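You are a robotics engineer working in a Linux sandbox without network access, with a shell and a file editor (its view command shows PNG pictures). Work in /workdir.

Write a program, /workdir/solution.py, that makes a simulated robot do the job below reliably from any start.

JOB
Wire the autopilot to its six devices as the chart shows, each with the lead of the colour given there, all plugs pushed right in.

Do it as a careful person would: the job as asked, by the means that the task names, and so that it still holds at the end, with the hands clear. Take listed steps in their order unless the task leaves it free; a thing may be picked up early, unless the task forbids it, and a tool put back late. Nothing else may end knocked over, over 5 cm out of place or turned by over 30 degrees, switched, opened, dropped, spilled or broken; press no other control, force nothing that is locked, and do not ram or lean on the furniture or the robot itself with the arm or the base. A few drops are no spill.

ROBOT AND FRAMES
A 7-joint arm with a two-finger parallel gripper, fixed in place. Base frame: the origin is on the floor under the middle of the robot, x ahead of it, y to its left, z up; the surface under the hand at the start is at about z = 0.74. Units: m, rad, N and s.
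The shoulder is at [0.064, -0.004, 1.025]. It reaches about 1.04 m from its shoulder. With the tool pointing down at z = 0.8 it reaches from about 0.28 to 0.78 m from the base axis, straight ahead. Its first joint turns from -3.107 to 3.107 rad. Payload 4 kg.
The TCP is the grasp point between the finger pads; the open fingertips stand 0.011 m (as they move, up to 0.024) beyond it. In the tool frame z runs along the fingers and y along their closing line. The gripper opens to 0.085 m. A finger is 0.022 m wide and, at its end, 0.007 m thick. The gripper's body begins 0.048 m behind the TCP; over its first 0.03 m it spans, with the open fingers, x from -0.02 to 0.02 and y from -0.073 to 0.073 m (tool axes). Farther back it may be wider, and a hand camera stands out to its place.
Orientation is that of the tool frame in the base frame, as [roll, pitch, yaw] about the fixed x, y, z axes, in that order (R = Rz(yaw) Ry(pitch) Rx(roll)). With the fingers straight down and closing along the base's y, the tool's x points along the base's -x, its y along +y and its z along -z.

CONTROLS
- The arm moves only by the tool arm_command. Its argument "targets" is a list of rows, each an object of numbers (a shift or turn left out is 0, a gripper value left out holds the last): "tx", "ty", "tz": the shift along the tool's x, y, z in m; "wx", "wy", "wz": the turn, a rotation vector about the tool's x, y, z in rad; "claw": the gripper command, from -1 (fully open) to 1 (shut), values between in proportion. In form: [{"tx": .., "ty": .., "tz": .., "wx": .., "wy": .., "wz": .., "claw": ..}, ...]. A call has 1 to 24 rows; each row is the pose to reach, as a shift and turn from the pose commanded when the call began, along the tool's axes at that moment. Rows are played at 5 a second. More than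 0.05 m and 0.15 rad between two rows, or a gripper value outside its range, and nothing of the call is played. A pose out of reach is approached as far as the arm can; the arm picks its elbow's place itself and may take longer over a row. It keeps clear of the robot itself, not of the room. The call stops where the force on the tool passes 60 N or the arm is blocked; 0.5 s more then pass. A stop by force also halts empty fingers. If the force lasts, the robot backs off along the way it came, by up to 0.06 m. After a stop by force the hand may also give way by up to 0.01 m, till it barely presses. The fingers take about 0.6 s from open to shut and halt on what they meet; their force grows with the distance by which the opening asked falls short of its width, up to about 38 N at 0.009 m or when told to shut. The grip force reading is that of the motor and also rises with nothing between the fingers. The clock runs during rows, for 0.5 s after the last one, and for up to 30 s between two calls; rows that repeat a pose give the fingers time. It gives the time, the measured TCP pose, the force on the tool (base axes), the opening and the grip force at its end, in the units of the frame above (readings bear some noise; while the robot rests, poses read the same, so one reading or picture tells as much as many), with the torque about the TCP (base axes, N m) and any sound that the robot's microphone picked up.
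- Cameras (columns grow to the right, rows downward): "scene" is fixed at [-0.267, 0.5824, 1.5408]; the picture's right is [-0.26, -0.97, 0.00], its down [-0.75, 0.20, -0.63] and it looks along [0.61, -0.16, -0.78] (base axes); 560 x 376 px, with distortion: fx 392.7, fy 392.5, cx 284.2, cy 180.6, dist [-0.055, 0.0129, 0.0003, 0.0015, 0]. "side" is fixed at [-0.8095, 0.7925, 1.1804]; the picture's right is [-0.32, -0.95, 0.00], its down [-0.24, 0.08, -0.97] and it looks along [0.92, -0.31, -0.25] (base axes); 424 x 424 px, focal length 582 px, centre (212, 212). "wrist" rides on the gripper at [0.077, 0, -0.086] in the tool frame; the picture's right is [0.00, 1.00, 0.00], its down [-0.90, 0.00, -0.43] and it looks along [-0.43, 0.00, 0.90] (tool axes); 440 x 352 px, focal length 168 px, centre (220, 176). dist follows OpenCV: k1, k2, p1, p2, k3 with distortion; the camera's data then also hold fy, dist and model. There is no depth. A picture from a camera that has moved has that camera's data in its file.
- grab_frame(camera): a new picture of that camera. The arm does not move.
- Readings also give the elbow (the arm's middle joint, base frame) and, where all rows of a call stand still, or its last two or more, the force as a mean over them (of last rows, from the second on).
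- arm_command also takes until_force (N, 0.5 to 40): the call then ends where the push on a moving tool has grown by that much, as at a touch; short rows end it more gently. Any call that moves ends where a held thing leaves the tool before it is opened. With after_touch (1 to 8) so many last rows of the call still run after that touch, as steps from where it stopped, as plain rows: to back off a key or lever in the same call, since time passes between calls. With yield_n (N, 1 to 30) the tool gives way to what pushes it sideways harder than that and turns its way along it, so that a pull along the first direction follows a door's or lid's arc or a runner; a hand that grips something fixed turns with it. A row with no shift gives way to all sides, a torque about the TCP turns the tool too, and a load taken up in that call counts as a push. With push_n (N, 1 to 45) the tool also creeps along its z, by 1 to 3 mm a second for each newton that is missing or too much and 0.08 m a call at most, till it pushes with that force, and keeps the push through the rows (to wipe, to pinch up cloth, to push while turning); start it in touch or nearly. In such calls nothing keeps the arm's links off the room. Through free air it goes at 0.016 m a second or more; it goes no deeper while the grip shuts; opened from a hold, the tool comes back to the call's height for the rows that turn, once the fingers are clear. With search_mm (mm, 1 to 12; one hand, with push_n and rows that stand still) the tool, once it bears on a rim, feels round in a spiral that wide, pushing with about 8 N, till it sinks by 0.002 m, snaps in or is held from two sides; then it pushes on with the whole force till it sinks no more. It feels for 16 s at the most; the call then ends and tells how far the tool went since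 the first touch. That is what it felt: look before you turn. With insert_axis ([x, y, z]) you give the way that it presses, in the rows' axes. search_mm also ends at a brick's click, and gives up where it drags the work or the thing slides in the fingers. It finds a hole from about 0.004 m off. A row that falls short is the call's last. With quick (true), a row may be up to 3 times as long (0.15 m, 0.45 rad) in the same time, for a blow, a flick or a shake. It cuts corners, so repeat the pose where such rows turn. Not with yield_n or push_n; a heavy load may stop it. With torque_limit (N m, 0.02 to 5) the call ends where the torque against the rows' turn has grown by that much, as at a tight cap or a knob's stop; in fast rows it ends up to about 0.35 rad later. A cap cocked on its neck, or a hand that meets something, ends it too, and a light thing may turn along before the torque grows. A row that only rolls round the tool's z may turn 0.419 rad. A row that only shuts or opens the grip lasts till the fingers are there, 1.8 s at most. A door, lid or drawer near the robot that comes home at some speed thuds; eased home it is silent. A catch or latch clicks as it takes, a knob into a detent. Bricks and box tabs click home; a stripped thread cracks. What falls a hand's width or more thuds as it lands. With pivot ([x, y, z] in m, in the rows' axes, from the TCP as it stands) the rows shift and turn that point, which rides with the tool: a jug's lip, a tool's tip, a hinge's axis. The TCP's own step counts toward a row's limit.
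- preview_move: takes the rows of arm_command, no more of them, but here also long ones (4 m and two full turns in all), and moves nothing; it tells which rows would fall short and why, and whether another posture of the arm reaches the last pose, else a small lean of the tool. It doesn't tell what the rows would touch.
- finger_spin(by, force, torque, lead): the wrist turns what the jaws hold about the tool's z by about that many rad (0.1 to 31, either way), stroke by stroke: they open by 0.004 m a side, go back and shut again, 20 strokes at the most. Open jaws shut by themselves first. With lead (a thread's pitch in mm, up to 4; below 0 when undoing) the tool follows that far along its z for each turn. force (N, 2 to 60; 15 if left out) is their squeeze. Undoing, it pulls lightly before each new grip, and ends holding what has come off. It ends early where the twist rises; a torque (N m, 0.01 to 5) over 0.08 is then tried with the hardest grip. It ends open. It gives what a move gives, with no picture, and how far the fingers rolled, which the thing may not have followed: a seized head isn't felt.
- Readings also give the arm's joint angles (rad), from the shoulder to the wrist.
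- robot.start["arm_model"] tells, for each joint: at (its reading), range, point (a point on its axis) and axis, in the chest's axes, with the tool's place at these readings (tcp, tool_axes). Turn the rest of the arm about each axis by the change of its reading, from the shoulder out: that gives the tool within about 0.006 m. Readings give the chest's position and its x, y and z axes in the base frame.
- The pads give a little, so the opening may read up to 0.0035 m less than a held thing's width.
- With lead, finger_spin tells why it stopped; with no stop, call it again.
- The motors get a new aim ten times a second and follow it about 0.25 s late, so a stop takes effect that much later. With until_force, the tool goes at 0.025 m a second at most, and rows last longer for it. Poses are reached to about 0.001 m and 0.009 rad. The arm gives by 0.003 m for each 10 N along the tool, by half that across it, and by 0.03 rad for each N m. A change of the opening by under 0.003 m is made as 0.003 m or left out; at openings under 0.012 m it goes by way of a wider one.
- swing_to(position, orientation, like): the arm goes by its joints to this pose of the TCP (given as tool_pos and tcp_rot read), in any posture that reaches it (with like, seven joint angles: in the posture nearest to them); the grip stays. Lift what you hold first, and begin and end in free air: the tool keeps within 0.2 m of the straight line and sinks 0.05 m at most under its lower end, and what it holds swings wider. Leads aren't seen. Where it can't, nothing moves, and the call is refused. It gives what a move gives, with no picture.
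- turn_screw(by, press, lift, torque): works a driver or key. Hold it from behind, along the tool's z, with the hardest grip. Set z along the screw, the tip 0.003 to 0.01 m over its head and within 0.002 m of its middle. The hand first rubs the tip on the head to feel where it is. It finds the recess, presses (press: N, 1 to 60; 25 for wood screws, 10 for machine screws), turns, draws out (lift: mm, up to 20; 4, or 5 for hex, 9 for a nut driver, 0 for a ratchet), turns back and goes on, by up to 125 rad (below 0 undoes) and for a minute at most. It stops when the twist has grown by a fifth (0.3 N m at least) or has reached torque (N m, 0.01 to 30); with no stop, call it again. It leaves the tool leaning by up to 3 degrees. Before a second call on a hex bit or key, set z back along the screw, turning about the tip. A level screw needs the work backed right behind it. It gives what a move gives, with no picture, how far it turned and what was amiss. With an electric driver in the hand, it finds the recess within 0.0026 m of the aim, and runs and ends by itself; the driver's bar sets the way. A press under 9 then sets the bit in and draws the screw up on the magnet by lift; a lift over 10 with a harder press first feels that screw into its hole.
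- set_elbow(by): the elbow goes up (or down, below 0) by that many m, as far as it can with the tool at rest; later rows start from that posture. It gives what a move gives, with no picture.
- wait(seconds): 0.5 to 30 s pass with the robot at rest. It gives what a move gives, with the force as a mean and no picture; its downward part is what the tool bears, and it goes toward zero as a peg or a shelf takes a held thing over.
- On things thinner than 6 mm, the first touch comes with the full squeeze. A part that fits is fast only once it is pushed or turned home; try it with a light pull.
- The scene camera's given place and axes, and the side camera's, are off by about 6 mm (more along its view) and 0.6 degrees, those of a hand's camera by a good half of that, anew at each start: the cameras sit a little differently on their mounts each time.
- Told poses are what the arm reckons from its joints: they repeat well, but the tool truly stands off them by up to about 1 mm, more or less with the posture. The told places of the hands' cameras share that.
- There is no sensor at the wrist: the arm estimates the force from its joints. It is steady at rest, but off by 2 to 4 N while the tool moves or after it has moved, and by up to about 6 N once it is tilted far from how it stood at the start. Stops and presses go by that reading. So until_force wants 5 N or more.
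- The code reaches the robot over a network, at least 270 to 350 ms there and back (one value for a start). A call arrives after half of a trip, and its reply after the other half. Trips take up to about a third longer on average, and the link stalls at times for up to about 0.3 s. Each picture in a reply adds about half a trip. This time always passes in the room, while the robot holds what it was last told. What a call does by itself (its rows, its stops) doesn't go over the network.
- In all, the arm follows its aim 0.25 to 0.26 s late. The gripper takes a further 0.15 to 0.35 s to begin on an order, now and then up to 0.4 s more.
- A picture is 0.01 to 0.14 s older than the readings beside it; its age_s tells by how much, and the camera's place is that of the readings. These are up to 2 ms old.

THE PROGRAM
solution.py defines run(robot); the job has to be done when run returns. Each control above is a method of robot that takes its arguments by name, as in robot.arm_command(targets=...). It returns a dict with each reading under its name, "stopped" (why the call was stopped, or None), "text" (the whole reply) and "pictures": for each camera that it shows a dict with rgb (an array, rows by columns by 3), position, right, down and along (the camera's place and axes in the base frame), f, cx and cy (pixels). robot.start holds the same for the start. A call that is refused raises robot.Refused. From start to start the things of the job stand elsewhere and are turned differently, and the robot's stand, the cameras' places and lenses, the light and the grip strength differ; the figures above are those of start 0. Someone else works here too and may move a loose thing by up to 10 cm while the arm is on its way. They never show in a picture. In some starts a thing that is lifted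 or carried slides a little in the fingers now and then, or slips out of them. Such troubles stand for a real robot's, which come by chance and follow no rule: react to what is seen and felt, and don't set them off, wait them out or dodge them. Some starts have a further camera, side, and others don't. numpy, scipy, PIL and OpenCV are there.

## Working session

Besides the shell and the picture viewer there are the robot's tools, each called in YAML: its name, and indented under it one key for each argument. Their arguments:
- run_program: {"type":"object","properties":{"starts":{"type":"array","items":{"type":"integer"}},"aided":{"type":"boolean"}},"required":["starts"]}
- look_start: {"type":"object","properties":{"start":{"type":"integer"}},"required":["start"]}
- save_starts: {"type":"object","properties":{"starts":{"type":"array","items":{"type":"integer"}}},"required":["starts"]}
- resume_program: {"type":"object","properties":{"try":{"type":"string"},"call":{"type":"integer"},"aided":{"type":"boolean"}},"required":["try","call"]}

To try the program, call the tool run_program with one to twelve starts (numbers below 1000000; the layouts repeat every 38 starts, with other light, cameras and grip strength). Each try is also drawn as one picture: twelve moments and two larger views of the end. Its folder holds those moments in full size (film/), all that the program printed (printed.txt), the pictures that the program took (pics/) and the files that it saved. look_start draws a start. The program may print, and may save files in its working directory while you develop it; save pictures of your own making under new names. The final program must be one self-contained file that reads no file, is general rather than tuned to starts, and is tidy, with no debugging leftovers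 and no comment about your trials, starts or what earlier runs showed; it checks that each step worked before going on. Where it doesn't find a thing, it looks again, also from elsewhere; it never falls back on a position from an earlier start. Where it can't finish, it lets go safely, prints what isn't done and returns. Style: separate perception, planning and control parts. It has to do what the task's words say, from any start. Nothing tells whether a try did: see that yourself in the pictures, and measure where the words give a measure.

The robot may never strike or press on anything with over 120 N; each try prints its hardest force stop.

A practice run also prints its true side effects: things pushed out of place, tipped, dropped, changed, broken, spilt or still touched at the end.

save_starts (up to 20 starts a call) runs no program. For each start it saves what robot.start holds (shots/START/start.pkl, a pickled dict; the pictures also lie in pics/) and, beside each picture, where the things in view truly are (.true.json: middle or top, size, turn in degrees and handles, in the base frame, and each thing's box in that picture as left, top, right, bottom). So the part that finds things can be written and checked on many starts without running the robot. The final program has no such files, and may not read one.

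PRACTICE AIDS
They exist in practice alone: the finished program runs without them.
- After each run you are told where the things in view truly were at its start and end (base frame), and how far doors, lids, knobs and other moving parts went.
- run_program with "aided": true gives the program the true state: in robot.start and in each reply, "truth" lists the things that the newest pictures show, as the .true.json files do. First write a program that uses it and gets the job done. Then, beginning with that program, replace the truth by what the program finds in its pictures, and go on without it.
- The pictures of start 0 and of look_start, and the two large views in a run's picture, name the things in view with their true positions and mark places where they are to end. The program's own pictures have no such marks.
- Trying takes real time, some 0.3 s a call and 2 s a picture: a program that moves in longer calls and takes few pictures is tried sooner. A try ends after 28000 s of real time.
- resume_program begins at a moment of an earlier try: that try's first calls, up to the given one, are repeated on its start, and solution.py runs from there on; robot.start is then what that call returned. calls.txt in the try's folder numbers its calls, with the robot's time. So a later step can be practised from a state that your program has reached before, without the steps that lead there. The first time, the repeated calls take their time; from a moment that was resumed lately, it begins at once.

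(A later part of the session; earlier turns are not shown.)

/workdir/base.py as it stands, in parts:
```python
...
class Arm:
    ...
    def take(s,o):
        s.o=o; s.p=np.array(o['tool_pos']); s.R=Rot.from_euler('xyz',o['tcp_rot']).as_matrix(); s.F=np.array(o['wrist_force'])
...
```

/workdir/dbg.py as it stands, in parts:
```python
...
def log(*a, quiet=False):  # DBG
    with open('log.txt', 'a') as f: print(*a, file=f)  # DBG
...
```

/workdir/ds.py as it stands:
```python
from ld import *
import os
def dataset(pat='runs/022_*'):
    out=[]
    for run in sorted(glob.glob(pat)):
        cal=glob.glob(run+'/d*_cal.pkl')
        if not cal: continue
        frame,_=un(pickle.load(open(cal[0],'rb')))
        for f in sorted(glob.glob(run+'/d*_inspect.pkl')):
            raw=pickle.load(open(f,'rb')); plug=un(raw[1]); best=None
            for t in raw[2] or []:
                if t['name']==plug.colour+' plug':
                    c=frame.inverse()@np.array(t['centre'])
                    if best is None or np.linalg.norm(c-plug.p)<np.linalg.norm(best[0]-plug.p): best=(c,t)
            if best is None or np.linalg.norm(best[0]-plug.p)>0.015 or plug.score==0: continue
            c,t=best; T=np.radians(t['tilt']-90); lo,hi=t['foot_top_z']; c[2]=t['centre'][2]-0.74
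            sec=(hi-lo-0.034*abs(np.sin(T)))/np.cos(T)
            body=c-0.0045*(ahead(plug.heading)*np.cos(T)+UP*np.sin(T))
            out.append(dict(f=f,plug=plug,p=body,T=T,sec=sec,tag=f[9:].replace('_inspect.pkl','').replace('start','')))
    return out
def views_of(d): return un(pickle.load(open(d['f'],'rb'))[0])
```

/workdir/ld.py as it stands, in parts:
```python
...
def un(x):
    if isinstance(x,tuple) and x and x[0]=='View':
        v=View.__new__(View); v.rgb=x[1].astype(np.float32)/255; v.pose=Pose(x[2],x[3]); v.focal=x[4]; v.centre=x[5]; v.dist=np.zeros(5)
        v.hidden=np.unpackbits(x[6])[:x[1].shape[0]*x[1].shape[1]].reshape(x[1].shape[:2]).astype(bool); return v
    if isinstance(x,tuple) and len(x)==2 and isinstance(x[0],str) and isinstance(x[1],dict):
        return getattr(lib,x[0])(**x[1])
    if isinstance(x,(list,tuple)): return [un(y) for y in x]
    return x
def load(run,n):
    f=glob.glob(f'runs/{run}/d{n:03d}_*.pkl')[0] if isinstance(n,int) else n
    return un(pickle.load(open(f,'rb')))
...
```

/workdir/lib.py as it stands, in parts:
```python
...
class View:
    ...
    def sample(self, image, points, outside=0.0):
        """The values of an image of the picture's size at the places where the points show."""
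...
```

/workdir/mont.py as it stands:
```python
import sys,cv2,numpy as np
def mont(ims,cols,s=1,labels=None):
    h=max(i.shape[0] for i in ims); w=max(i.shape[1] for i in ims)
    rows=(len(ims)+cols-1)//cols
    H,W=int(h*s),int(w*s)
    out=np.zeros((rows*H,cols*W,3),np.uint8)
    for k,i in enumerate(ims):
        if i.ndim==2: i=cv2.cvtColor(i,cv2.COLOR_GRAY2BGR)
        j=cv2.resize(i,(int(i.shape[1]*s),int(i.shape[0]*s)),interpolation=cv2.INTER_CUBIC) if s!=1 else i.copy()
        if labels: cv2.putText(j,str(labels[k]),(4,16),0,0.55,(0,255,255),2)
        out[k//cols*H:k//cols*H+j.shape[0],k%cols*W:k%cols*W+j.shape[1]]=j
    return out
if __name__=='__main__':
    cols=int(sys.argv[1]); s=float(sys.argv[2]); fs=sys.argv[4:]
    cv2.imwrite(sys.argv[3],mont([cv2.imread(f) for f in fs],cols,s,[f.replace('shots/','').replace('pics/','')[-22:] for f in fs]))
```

run_program:
  starts: [2,24,36,1,3,5,6,7,8,11,13,14]
  aided: true

```text
start 2: the program ran to its end; ended at 1275 s after 651 calls; force stops 0; side effects: none; picture: runs/023_start2/film.png
truly, at the start (base frame, m): blue lead middle [0.131, 0.472, 0.743]; blue plug middle [0.247, 0.483, 0.746], turned -74.0 degrees; blue plug middle [0.233, 0.523, 0.746], turned -75.0 degrees; yellow lead middle [0.341, 0.283, 0.743]; yellow plug middle [0.456, 0.296, 0.746], turned -70.0 degrees; yellow plug middle [0.442, 0.336, 0.746], turned -74.0 degrees; white lead middle [0.186, 0.51, 0.742]; white plug middle [0.301, 0.523, 0.746], turned -73.0 degrees; white plug middle [0.288, 0.564, 0.746], turned -73.0 degrees; green lead middle [0.431, 0.142, 0.742]; green plug middle [0.525, 0.207, 0.746], turned -66.0 degrees; green plug middle [0.542, 0.169, 0.746], turned -66.0 degrees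; orange lead middle [0.319, 0.277, 0.745]; orange plug middle [0.355, 0.387, 0.746], turned -32.0 degrees; orange plug middle [0.392, 0.365, 0.747], turned -27.0 degrees; red lead middle [0.499, 0.187, 0.747]
truly, at the end (base frame, m): blue lead middle [0.149, 0.496, 0.76]; blue plug middle [0.187, 0.392, 0.751], turned -86.0 degrees; blue plug middle [0.241, 0.624, 0.777], turned 135.0 degrees; yellow lead middle [0.341, 0.283, 0.743]; yellow plug middle [0.456, 0.296, 0.746], turned -70.0 degrees; yellow plug middle [0.442, 0.336, 0.746], turned -74.0 degrees; white lead middle [0.187, 0.505, 0.742]; white plug middle [0.301, 0.523, 0.746], turned -70.0 degrees; white plug middle [0.288, 0.564, 0.746], turned -73.0 degrees; green lead middle [0.431, 0.142, 0.742]; green plug middle [0.525, 0.207, 0.746], turned -66.0 degrees; green plug middle [0.542, 0.169, 0.746], turned -66.0 degrees; orange lead middle [0.319, 0.277, 0.745]; orange plug middle [0.355, 0.387, 0.746], turned -32.0 degrees; orange plug middle [0.392, 0.365, 0.747], turned -27.0 degrees; red lead middle [0.499, 0.187, 0.747]
Not done: too many attempts failed. Still without a plug: RECEIVER, BUZZER, RADIO, AIRSPEED, POWER, port A, port B, port C, port D, port E, port F.

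start 24: the program ran to its end; ended at 1947 s after 1010 calls; force stops 0; side effects: none; picture: runs/023_start24/film.png
truly, at the start (base frame, m): blue lead middle [0.447, 0.395, 0.742]; blue plug middle [0.552, 0.364, 0.746], turned -88.0 degrees; blue plug middle [0.566, 0.405, 0.746], turned -97.0 degrees; yellow lead middle [0.433, 0.116, 0.744]; yellow plug middle [0.548, 0.087, 0.746], turned -96.0 degrees; yellow plug middle [0.543, 0.127, 0.746], turned -92.0 degrees; white lead middle [0.397, 0.407, 0.744]; white plug middle [0.51, 0.432, 0.747], turned -70.0 degrees; white plug middle [0.493, 0.471, 0.746], turned -69.0 degrees; green lead middle [0.439, -0.142, 0.742]; green plug middle [0.519, -0.06, 0.746], turned -55.0 degrees; green plug middle [0.543, -0.094, 0.746], turned -55.0 degrees; orange lead middle [0.458, 0.188, 0.744]; orange plug middle [0.543, 0.268, 0.746], turned -56.0 degrees; orange plug middle [0.563, 0.232, 0.746], turned -57.0 degrees; red lead middle [0.49, 0.027, 0.742]
truly, at the end (base frame, m): blue lead middle [0.512, 0.372, 0.756]; blue plug middle [0.612, 0.275, 0.776], turned -91.0 degrees; blue plug middle [0.612, 0.47, 0.776], turned -89.0 degrees; yellow lead middle [0.439, 0.232, 0.755]; yellow plug middle [0.612, 0.207, 0.777], turned -89.0 degrees; yellow plug middle [0.392, 0.355, 0.749], turned 36.0 degrees; white lead middle [0.508, 0.256, 0.755]; white plug middle [0.612, 0.173, 0.776], turned -90.0 degrees; white plug middle [0.612, 0.34, 0.776], turned -90.0 degrees; green lead middle [0.513, 0.142, 0.756]; green plug middle [0.612, 0.241, 0.776], turned -90.0 degrees; green plug middle [0.611, 0.04, 0.776], turned -91.0 degrees; orange lead middle [0.509, 0.054, 0.759]; orange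 plug middle [0.612, -0.025, 0.776], turned -90.0 degrees; orange plug middle [0.612, 0.105, 0.776], turned 90.0 degrees; red lead middle [0.491, 0.029, 0.742]
Not done: too many attempts failed. Still without a plug: RECEIVER, POWER, port E.

start 36: the program ran to its end; ended at 1139 s after 645 calls; force stops 0; side effects: none; picture: runs/023_start36/film.png
truly, at the start (base frame, m): blue lead middle [0.361, -0.182, 0.742]; blue plug middle [0.403, -0.288, 0.746], turned -146.0 degrees; blue plug middle [0.439, -0.267, 0.746], turned -147.0 degrees; yellow lead middle [0.191, -0.415, 0.742]; yellow plug middle [0.269, -0.5, 0.746], turned -127.0 degrees; yellow plug middle [0.294, -0.467, 0.746], turned -127.0 degrees; white lead middle [0.33, -0.122, 0.744]; white plug middle [0.432, -0.179, 0.747], turned -112.0 degrees; white plug middle [0.444, -0.14, 0.746], turned -108.0 degrees; green lead middle [-0.01, -0.559, 0.742]; green plug middle [0.103, -0.579, 0.746], turned -111.0 degrees; green plug middle [0.088, -0.618, 0.746], turned -111.0 degrees; orange lead middle [0.246, -0.312, 0.742]; orange plug middle [0.351, -0.359, 0.746], turned -124.0 degrees; orange plug middle [0.327, -0.394, 0.746], turned -124.0 degrees; red lead middle [0.091, -0.498, 0.742]
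truly, at the end (base frame, m): blue lead middle [0.422, -0.248, 0.767]; blue plug middle [0.553, -0.242, 0.776], turned -135.0 degrees; blue plug middle [0.415, -0.38, 0.776], turned 44.0 degrees; yellow lead middle [0.377, -0.311, 0.756]; yellow plug middle [0.507, -0.288, 0.776], turned -135.0 degrees; yellow plug middle [0.367, -0.428, 0.776], turned -134.0 degrees; white lead middle [0.336, -0.323, 0.77]; white plug middle [0.461, -0.334, 0.776], turned 45.0 degrees; white plug middle [0.343, -0.452, 0.776], turned -135.0 degrees; green lead middle [0.246, -0.406, 0.772]; green plug middle [0.391, -0.404, 0.776], turned -135.0 degrees; green plug middle [0.249, -0.546, 0.776], turned -135.0 degrees; orange lead middle [0.195, -0.481, 0.767]; orange plug middle [0.203, -0.592, 0.776], turned -135.0 degrees; orange plug middle [0.295, -0.5, 0.776], turned 45.0 degrees; red lead middle [0.181, -0.493, 0.767]
attempts 13

start 1: the program ran to its end; ended at 1182 s after 641 calls; force stops 0; side effects: none; picture: runs/023_start1/film.png
truly, at the start (base frame, m): blue lead middle [0.214, 0.525, 0.743]; blue plug middle [0.325, 0.558, 0.746], turned -62.0 degrees; blue plug middle [0.305, 0.595, 0.746], turned -62.0 degrees; yellow lead middle [0.415, 0.327, 0.742]; yellow plug middle [0.518, 0.378, 0.746], turned -53.0 degrees; yellow plug middle [0.493, 0.411, 0.746], turned -53.0 degrees; white lead middle [0.129, 0.521, 0.742]; white plug middle [0.244, 0.529, 0.746], turned -75.0 degrees; white plug middle [0.234, 0.57, 0.746], turned -75.0 degrees; green lead middle [0.534, 0.091, 0.742]; green plug middle [0.596, 0.187, 0.746], turned -43.0 degrees; green plug middle [0.627, 0.159, 0.746], turned -43.0 degrees; orange lead middle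 [0.313, 0.342, 0.742]; orange plug middle [0.355, 0.45, 0.746], turned -32.0 degrees; orange plug middle [0.391, 0.427, 0.746], turned -32.0 degrees; red lead middle [0.474, 0.179, 0.742]
truly, at the end (base frame, m): blue lead middle [0.281, 0.53, 0.767]; blue plug middle [0.277, 0.659, 0.776], turned 135.0 degrees; blue plug middle [0.415, 0.521, 0.776], turned -45.0 degrees; yellow lead middle [0.323, 0.472, 0.758]; yellow plug middle [0.463, 0.473, 0.776], turned -45.0 degrees; yellow plug middle [0.323, 0.613, 0.776], turned -44.0 degrees; white lead middle [0.353, 0.435, 0.756]; white plug middle [0.487, 0.449, 0.776], turned -45.0 degrees; white plug middle [0.369, 0.567, 0.776], turned -45.0 degrees; green lead middle [0.443, 0.363, 0.767]; green plug middle [0.581, 0.355, 0.776], turned -45.0 degrees; green plug middle [0.439, 0.497, 0.776], turned 135.0 degrees; orange lead middle [0.51, 0.276, 0.763]; orange plug middle [0.535, 0.401, 0.776], turned 37.0 degrees; orange plug middle [0.627, 0.309, 0.776], turned 144.0 degrees; red lead middle [0.529, 0.286, 0.764]
attempts 13

start 3: the program ran to its end; ended at 1439 s after 801 calls; force stops 0; side effects: none; picture: runs/023_start3/film.png
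truly, at the start (base frame, m): blue lead middle [0.314, 0.317, 0.742]; blue plug middle [0.406, 0.387, 0.746], turned -42.0 degrees; blue plug middle [0.374, 0.415, 0.746], turned -42.0 degrees; yellow lead middle [0.513, 0.245, 0.742]; yellow plug middle [0.611, 0.305, 0.746], turned -48.0 degrees; yellow plug middle [0.583, 0.337, 0.746], turned -48.0 degrees; white lead middle [0.213, 0.444, 0.742]; white plug middle [0.324, 0.478, 0.746], turned -63.0 degrees; white plug middle [0.305, 0.515, 0.746], turned -63.0 degrees; green lead middle [0.593, 0.059, 0.742]; green plug middle [0.693, 0.115, 0.746], turned -72.0 degrees; green plug middle [0.706, 0.075, 0.746], turned -72.0 degrees; orange lead middle [0.44, 0.262, 0.742]; orange plug middle [0.476, 0.372, 0.746], turned -28.0 degrees; orange plug middle [0.513, 0.352, 0.746], turned -28.0 degrees; red lead middle [0.555, 0.161, 0.742]
truly, at the end (base frame, m): blue lead middle [0.382, 0.414, 0.754]; blue plug middle [0.521, 0.415, 0.776], turned -46.0 degrees; blue plug middle [0.383, 0.553, 0.776], turned -44.0 degrees; yellow lead middle [0.428, 0.366, 0.756]; yellow plug middle [0.569, 0.367, 0.776], turned -46.0 degrees; yellow plug middle [0.429, 0.507, 0.776], turned -44.0 degrees; white lead middle [0.458, 0.329, 0.759]; white plug middle [0.593, 0.342, 0.775], turned -45.0 degrees; white plug middle [0.475, 0.461, 0.776], turned -45.0 degrees; green lead middle [0.558, 0.266, 0.765]; green plug middle [0.687, 0.249, 0.776], turned -46.0 degrees; green plug middle [0.545, 0.391, 0.776], turned 135.0 degrees; orange lead middle [0.623, 0.192, 0.792]; orange plug middle [0.733, 0.203, 0.776], turned -45.0 degrees; orange plug middle [0.641, 0.295, 0.776], turned 64.0 degrees; red lead middle [0.634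, 0.186, 0.767]
attempts 18

start 5: the program ran to its end; ended at 1269 s after 693 calls; force stops 0; side effects: none; picture: runs/023_start5/film.png
truly, at the start (base frame, m): blue lead middle [0.375, 0.19, 0.742]; blue plug middle [0.468, 0.124, 0.746], turned -115.0 degrees; blue plug middle [0.486, 0.162, 0.746], turned -115.0 degrees; yellow lead middle [0.374, -0.038, 0.742]; yellow plug middle [0.481, -0.081, 0.746], turned -101.0 degrees; yellow plug middle [0.489, -0.039, 0.746], turned -101.0 degrees; white lead middle [0.382, 0.351, 0.742]; white plug middle [0.473, 0.28, 0.746], turned -117.0 degrees; white plug middle [0.492, 0.317, 0.746], turned -117.0 degrees; green lead middle [0.383, -0.324, 0.742]; green plug middle [0.483, -0.268, 0.746], turned -71.0 degrees; green plug middle [0.496, -0.308, 0.746], turned -71.0 degrees; orange lead middle [0.43, 0.062, 0.742]; orange plug middle [0.543, 0.082, 0.746], turned -90.0 degrees; orange plug middle [0.543, 0.04, 0.746], turned -90.0 degrees; red lead middle [0.367, -0.124, 0.742]
truly, at the end (base frame, m): blue lead middle [0.47, 0.174, 0.767]; blue plug middle [0.562, 0.27, 0.776], turned 90.0 degrees; blue plug middle [0.562, 0.075, 0.776], turned -90.0 degrees; yellow lead middle [0.463, 0.105, 0.756]; yellow plug middle [0.562, 0.007, 0.776], turned -90.0 degrees; yellow plug middle [0.562, 0.205, 0.776], turned -90.0 degrees; white lead middle [0.456, 0.053, 0.763]; white plug middle [0.562, -0.027, 0.776], turned -90.0 degrees; white plug middle [0.562, 0.14, 0.776], turned -90.0 degrees; green lead middle [0.474, -0.053, 0.763]; green plug middle [0.561, -0.16, 0.776], turned -91.0 degrees; green plug middle [0.562, 0.041, 0.776], turned 91.0 degrees; orange lead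 middle [0.466, -0.17, 0.771]; orange plug middle [0.562, -0.225, 0.776], turned 90.0 degrees; orange plug middle [0.562, -0.095, 0.776], turned -89.0 degrees; red lead middle [0.47, -0.17, 0.76]
attempts 14

start 6: the program ran to its end; ended at 1332 s after 722 calls; force stops 0; side effects: none; picture: runs/023_start6/film.png
truly, at the start (base frame, m): blue lead middle [0.18, 0.471, 0.744]; blue plug middle [0.281, 0.527, 0.746], turned -51.0 degrees; blue plug middle [0.254, 0.559, 0.747], turned -51.0 degrees; yellow lead middle [0.342, 0.326, 0.742]; yellow plug middle [0.419, 0.412, 0.746], turned -31.0 degrees; yellow plug middle [0.383, 0.434, 0.746], turned -32.0 degrees; white lead middle [0.171, 0.513, 0.742]; white plug middle [0.245, 0.609, 0.746], turned -27.0 degrees; white plug middle [0.201, 0.617, 0.746], turned -34.0 degrees; green lead middle [0.513, 0.2, 0.742]; green plug middle [0.604, 0.269, 0.746], turned -64.0 degrees; green plug middle [0.623, 0.231, 0.746], turned -64.0 degrees; orange lead middle [0.327, 0.43, 0.742]; orange plug middle [0.399, 0.51, 0.746], turned -38.0 degrees; orange plug middle [0.432, 0.484, 0.746], turned -38.0 degrees; red lead middle [0.45, 0.279, 0.742]
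truly, at the end (base frame, m): blue lead middle [0.249, 0.559, 0.767]; blue plug middle [0.242, 0.694, 0.776], turned -42.0 degrees; blue plug middle [0.379, 0.557, 0.776], turned 134.0 degrees; yellow lead middle [0.289, 0.507, 0.762]; yellow plug middle [0.428, 0.508, 0.776], turned -45.0 degrees; yellow plug middle [0.288, 0.648, 0.776], turned -44.0 degrees; white lead middle [0.337, 0.475, 0.777]; white plug middle [0.452, 0.484, 0.777], turned -45.0 degrees; white plug middle [0.334, 0.602, 0.776], turned 135.0 degrees; green lead middle [0.406, 0.39, 0.757]; green plug middle [0.404, 0.532, 0.776], turned -44.0 degrees; green plug middle [0.546, 0.39, 0.776], turned -46.0 degrees; orange lead middle [0.478, 0.357, 0.766]; orange plug middle [0.592, 0.344, 0.776], turned -45.0 degrees; orange plug middle [0.5, 0.436, 0.776], turned -113.0 degrees; red lead middle [0.491, 0.325, 0.763]
attempts 15

start 7: the program ran to its end; ended at 1233 s after 672 calls; force stops 0; side effects: none; picture: runs/023_start7/film.png
truly, at the start (base frame, m): blue lead middle [0.364, 0.289, 0.742]; blue plug middle [0.478, 0.303, 0.746], turned -73.0 degrees; blue plug middle [0.465, 0.343, 0.746], turned -73.0 degrees; yellow lead middle [0.402, 0.157, 0.742]; yellow plug middle [0.5, 0.097, 0.746], turned -112.0 degrees; yellow plug middle [0.515, 0.136, 0.746], turned -108.0 degrees; white lead middle [0.35, 0.427, 0.742]; white plug middle [0.462, 0.396, 0.746], turned -95.0 degrees; white plug middle [0.465, 0.438, 0.746], turned -95.0 degrees; green lead middle [0.328, -0.066, 0.742]; green plug middle [0.439, -0.093, 0.746], turned -114.0 degrees; green plug middle [0.422, -0.132, 0.746], turned -114.0 degrees; orange lead middle [0.38, 0.226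, 0.744]; orange plug middle [0.495, 0.245, 0.746], turned -85.0 degrees; orange plug middle [0.491, 0.205, 0.746], turned -90.0 degrees; red lead middle [0.374, 0.031, 0.742]
truly, at the end (base frame, m): blue lead middle [0.477, 0.323, 0.763]; blue plug middle [0.562, 0.42, 0.776], turned -89.0 degrees; blue plug middle [0.562, 0.225, 0.776], turned 89.0 degrees; yellow lead middle [0.462, 0.256, 0.758]; yellow plug middle [0.562, 0.157, 0.776], turned -90.0 degrees; yellow plug middle [0.562, 0.355, 0.776], turned -89.0 degrees; white lead middle [0.464, 0.209, 0.77]; white plug middle [0.562, 0.29, 0.776], turned 90.0 degrees; white plug middle [0.562, 0.123, 0.776], turned -90.0 degrees; green lead middle [0.465, 0.087, 0.761]; green plug middle [0.562, -0.01, 0.776], turned 90.0 degrees; green plug middle [0.562, 0.191, 0.776], turned 90.0 degrees; orange lead middle [0.454, -0.009, 0.757]; orange plug middle [0.562, 0.055, 0.776], turned -90.0 degrees; orange plug middle [0.562, -0.075, 0.776], turned -90.0 degrees; red lead middle [0.468, -0.026, 0.755]
attempts 14

start 8: the program ran to its end; ended at 1057 s after 591 calls; force stops 0; side effects: none; picture: runs/023_start8/film.png
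truly, at the start (base frame, m): blue lead middle [0.123, 0.479, 0.744]; blue plug middle [0.227, 0.527, 0.746], turned -56.0 degrees; blue plug middle [0.204, 0.562, 0.746], turned -54.0 degrees; yellow lead middle [0.27, 0.449, 0.742]; yellow plug middle [0.386, 0.445, 0.746], turned -81.0 degrees; yellow plug middle [0.379, 0.487, 0.746], turned -81.0 degrees; white lead middle [0.104, 0.538, 0.742]; white plug middle [0.159, 0.64, 0.746], turned -22.0 degrees; white plug middle [0.12, 0.653, 0.746], turned -16.0 degrees; green lead middle [0.563, 0.195, 0.742]; green plug middle [0.576, 0.309, 0.746], turned -17.0 degrees; green plug middle [0.616, 0.296, 0.746], turned -17.0 degrees; orange lead middle [0.228, 0.512, 0.744]; orange plug middle [0.292, 0.606, 0.746], turned -44.0 degrees; orange plug middle [0.322, 0.577, 0.746], turned -44.0 degrees; red lead middle [0.369, 0.246, 0.742]
truly, at the end (base frame, m): blue lead middle [0.212, 0.599, 0.758]; blue plug middle [0.206, 0.73, 0.776], turned -44.0 degrees; blue plug middle [0.344, 0.592, 0.776], turned 134.0 degrees; yellow lead middle [0.254, 0.541, 0.756]; yellow plug middle [0.392, 0.544, 0.776], turned -45.0 degrees; yellow plug middle [0.252, 0.684, 0.776], turned -45.0 degrees; white lead middle [0.279, 0.511, 0.757]; white plug middle [0.416, 0.52, 0.776], turned -45.0 degrees; white plug middle [0.298, 0.638, 0.776], turned -45.0 degrees; green lead middle [0.369, 0.427, 0.757]; green plug middle [0.368, 0.568, 0.776], turned -45.0 degrees; green plug middle [0.51, 0.426, 0.776], turned -46.0 degrees; orange lead middle [0.435, 0.364, 0.771]; orange plug middle [0.556, 0.38, 0.776], turned -45.0 degrees; orange plug middle [0.465, 0.472, 0.776], turned 135.0 degrees; red lead middle [0.452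, 0.351, 0.76]
attempts 12

start 11: the program ran to its end; ended at 2019 s after 1067 calls; force stops 0; side effects: none; picture: runs/023_start11/film.png
truly, at the start (base frame, m): blue lead middle [0.124, 0.515, 0.742]; blue plug middle [0.211, 0.59, 0.746], turned -38.0 degrees; blue plug middle [0.178, 0.616, 0.746], turned -39.0 degrees; yellow lead middle [0.222, 0.384, 0.744]; yellow plug middle [0.334, 0.414, 0.746], turned -61.0 degrees; yellow plug middle [0.315, 0.451, 0.747], turned -66.0 degrees; white lead middle [-0.015, 0.623, 0.742]; white plug middle [0.092, 0.668, 0.746], turned -57.0 degrees; white plug middle [0.069, 0.703, 0.746], turned -57.0 degrees; green lead middle [0.373, 0.157, 0.742]; green plug middle [0.437, 0.252, 0.746], turned -45.0 degrees; green plug middle [0.467, 0.223, 0.746], turned -45.0 degrees; orange lead middle [0.22, 0.403, 0.744]; orange plug middle [0.226, 0.517, 0.746], turned -19.0 degrees; orange plug middle [0.268, 0.509, 0.746], turned -12.0 degrees; red lead middle [0.34, 0.298, 0.742]
truly, at the end (base frame, m): blue lead middle [0.135, 0.589, 0.755]; blue plug middle [0.273, 0.592, 0.776], turned -46.0 degrees; blue plug middle [0.136, 0.73, 0.776], turned -44.0 degrees; yellow lead middle [0.185, 0.555, 0.76]; yellow plug middle [0.181, 0.684, 0.776], turned 136.0 degrees; yellow plug middle [0.321, 0.544, 0.776], turned -45.0 degrees; white lead middle [0.219, 0.51, 0.769]; white plug middle [0.227, 0.637, 0.775], turned 136.0 degrees; white plug middle [0.346, 0.52, 0.776], turned -45.0 degrees; green lead middle [0.316, 0.451, 0.766]; green plug middle [0.44, 0.426, 0.776], turned -45.0 degrees; green plug middle [0.297, 0.568, 0.776], turned 136.0 degrees; orange lead middle [0.368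, 0.355, 0.757]; orange plug middle [0.486, 0.38, 0.776], turned -45.0 degrees; orange plug middle [0.394, 0.472, 0.776], turned -45.0 degrees; red lead middle [0.384, 0.348, 0.756]
attempts 25

start 13: the program ran to its end; ended at 1380 s after 728 calls; force stops 0; side effects: none; picture: runs/023_start13/film.png
truly, at the start (base frame, m): blue lead middle [0.417, 0.12, 0.742]; blue plug middle [0.525, 0.08, 0.746], turned -100.0 degrees; blue plug middle [0.532, 0.122, 0.746], turned -100.0 degrees; yellow lead middle [0.412, -0.1, 0.742]; yellow plug middle [0.518, -0.144, 0.746], turned -102.0 degrees; yellow plug middle [0.527, -0.103, 0.746], turned -102.0 degrees; white lead middle [0.344, 0.252, 0.742]; white plug middle [0.431, 0.176, 0.746], turned -120.0 degrees; white plug middle [0.452, 0.212, 0.746], turned -120.0 degrees; green lead middle [0.407, -0.321, 0.742]; green plug middle [0.52, -0.344, 0.746], turned -112.0 degrees; green plug middle [0.504, -0.383, 0.746], turned -112.0 degrees; orange lead middle [0.418, 0.009, 0.742]; orange plug middle [0.532, -0.009, 0.746], turned -109.0 degrees; orange plug middle [0.518, -0.049, 0.746], turned -109.0 degrees; red lead middle [0.382, -0.239, 0.742]
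truly, at the end (base frame, m): blue lead middle [0.462, 0.122, 0.756]; blue plug middle [0.562, 0.025, 0.776], turned -91.0 degrees; blue plug middle [0.562, 0.22, 0.776], turned -90.0 degrees; yellow lead middle [0.51, 0.024, 0.784]; yellow plug middle [0.562, 0.155, 0.776], turned -89.0 degrees; yellow plug middle [0.561, -0.043, 0.775], turned 89.0 degrees; white lead middle [0.457, 0.008, 0.758]; white plug middle [0.562, -0.077, 0.776], turned -90.0 degrees; white plug middle [0.562, 0.09, 0.776], turned -90.0 degrees; green lead middle [0.462, -0.113, 0.765]; green plug middle [0.562, -0.009, 0.776], turned -90.0 degrees; green plug middle [0.562, -0.21, 0.776], turned -90.0 degrees; orange lead middle [0.455, -0.211, 0.763]; orange plug middle [0.562, -0.275, 0.776], turned -7.0 degrees; orange plug middle [0.562, -0.145, 0.776], turned 90.0 degrees; red lead middle [0.477, -0.22, 0.764]
attempts 15

start 14: the program ran to its end; ended at 1444 s after 782 calls; force stops 0; side effects: none; picture: runs/023_start14/film.png
truly, at the start (base frame, m): blue lead middle [0.117, 0.438, 0.742]; blue plug middle [0.232, 0.445, 0.746], turned -76.0 degrees; blue plug middle [0.222, 0.486, 0.746], turned -76.0 degrees; yellow lead middle [0.279, 0.305, 0.742]; yellow plug middle [0.377, 0.367, 0.746], turned -47.0 degrees; yellow plug middle [0.348, 0.398, 0.746], turned -47.0 degrees; white lead middle [0.121, 0.537, 0.742]; white plug middle [0.221, 0.595, 0.746], turned -49.0 degrees; white plug middle [0.193, 0.627, 0.746], turned -49.0 degrees; green lead middle [0.557, 0.128, 0.742]; green plug middle [0.585, 0.239, 0.746], turned -25.0 degrees; green plug middle [0.623, 0.222, 0.746], turned -25.0 degrees; orange lead middle [0.337, 0.428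, 0.742]; orange plug middle [0.387, 0.434, 0.746], turned -14.0 degrees; orange plug middle [0.428, 0.424, 0.746], turned -14.0 degrees; red lead middle [0.341, 0.2, 0.742]
truly, at the end (base frame, m): blue lead middle [0.205, 0.529, 0.768]; blue plug middle [0.206, 0.659, 0.776], turned 136.0 degrees; blue plug middle [0.344, 0.521, 0.776], turned -45.0 degrees; yellow lead middle [0.252, 0.474, 0.759]; yellow plug middle [0.392, 0.473, 0.776], turned -45.0 degrees; yellow plug middle [0.252, 0.613, 0.776], turned -45.0 degrees; white lead middle [0.287, 0.431, 0.758]; white plug middle [0.417, 0.449, 0.776], turned -45.0 degrees; white plug middle [0.298, 0.567, 0.776], turned -45.0 degrees; green lead middle [0.379, 0.363, 0.767]; green plug middle [0.51, 0.355, 0.776], turned 134.0 degrees; green plug middle [0.368, 0.497, 0.776], turned -43.0 degrees; orange lead middle [0.419, 0.33, 0.759]; orange plug middle [0.465, 0.401, 0.776], turned -45.0 degrees; orange plug middle [0.557, 0.309, 0.776], turned -45.0 degrees; red lead middle [0.456, 0.278, 0.754]
attempts 17
```

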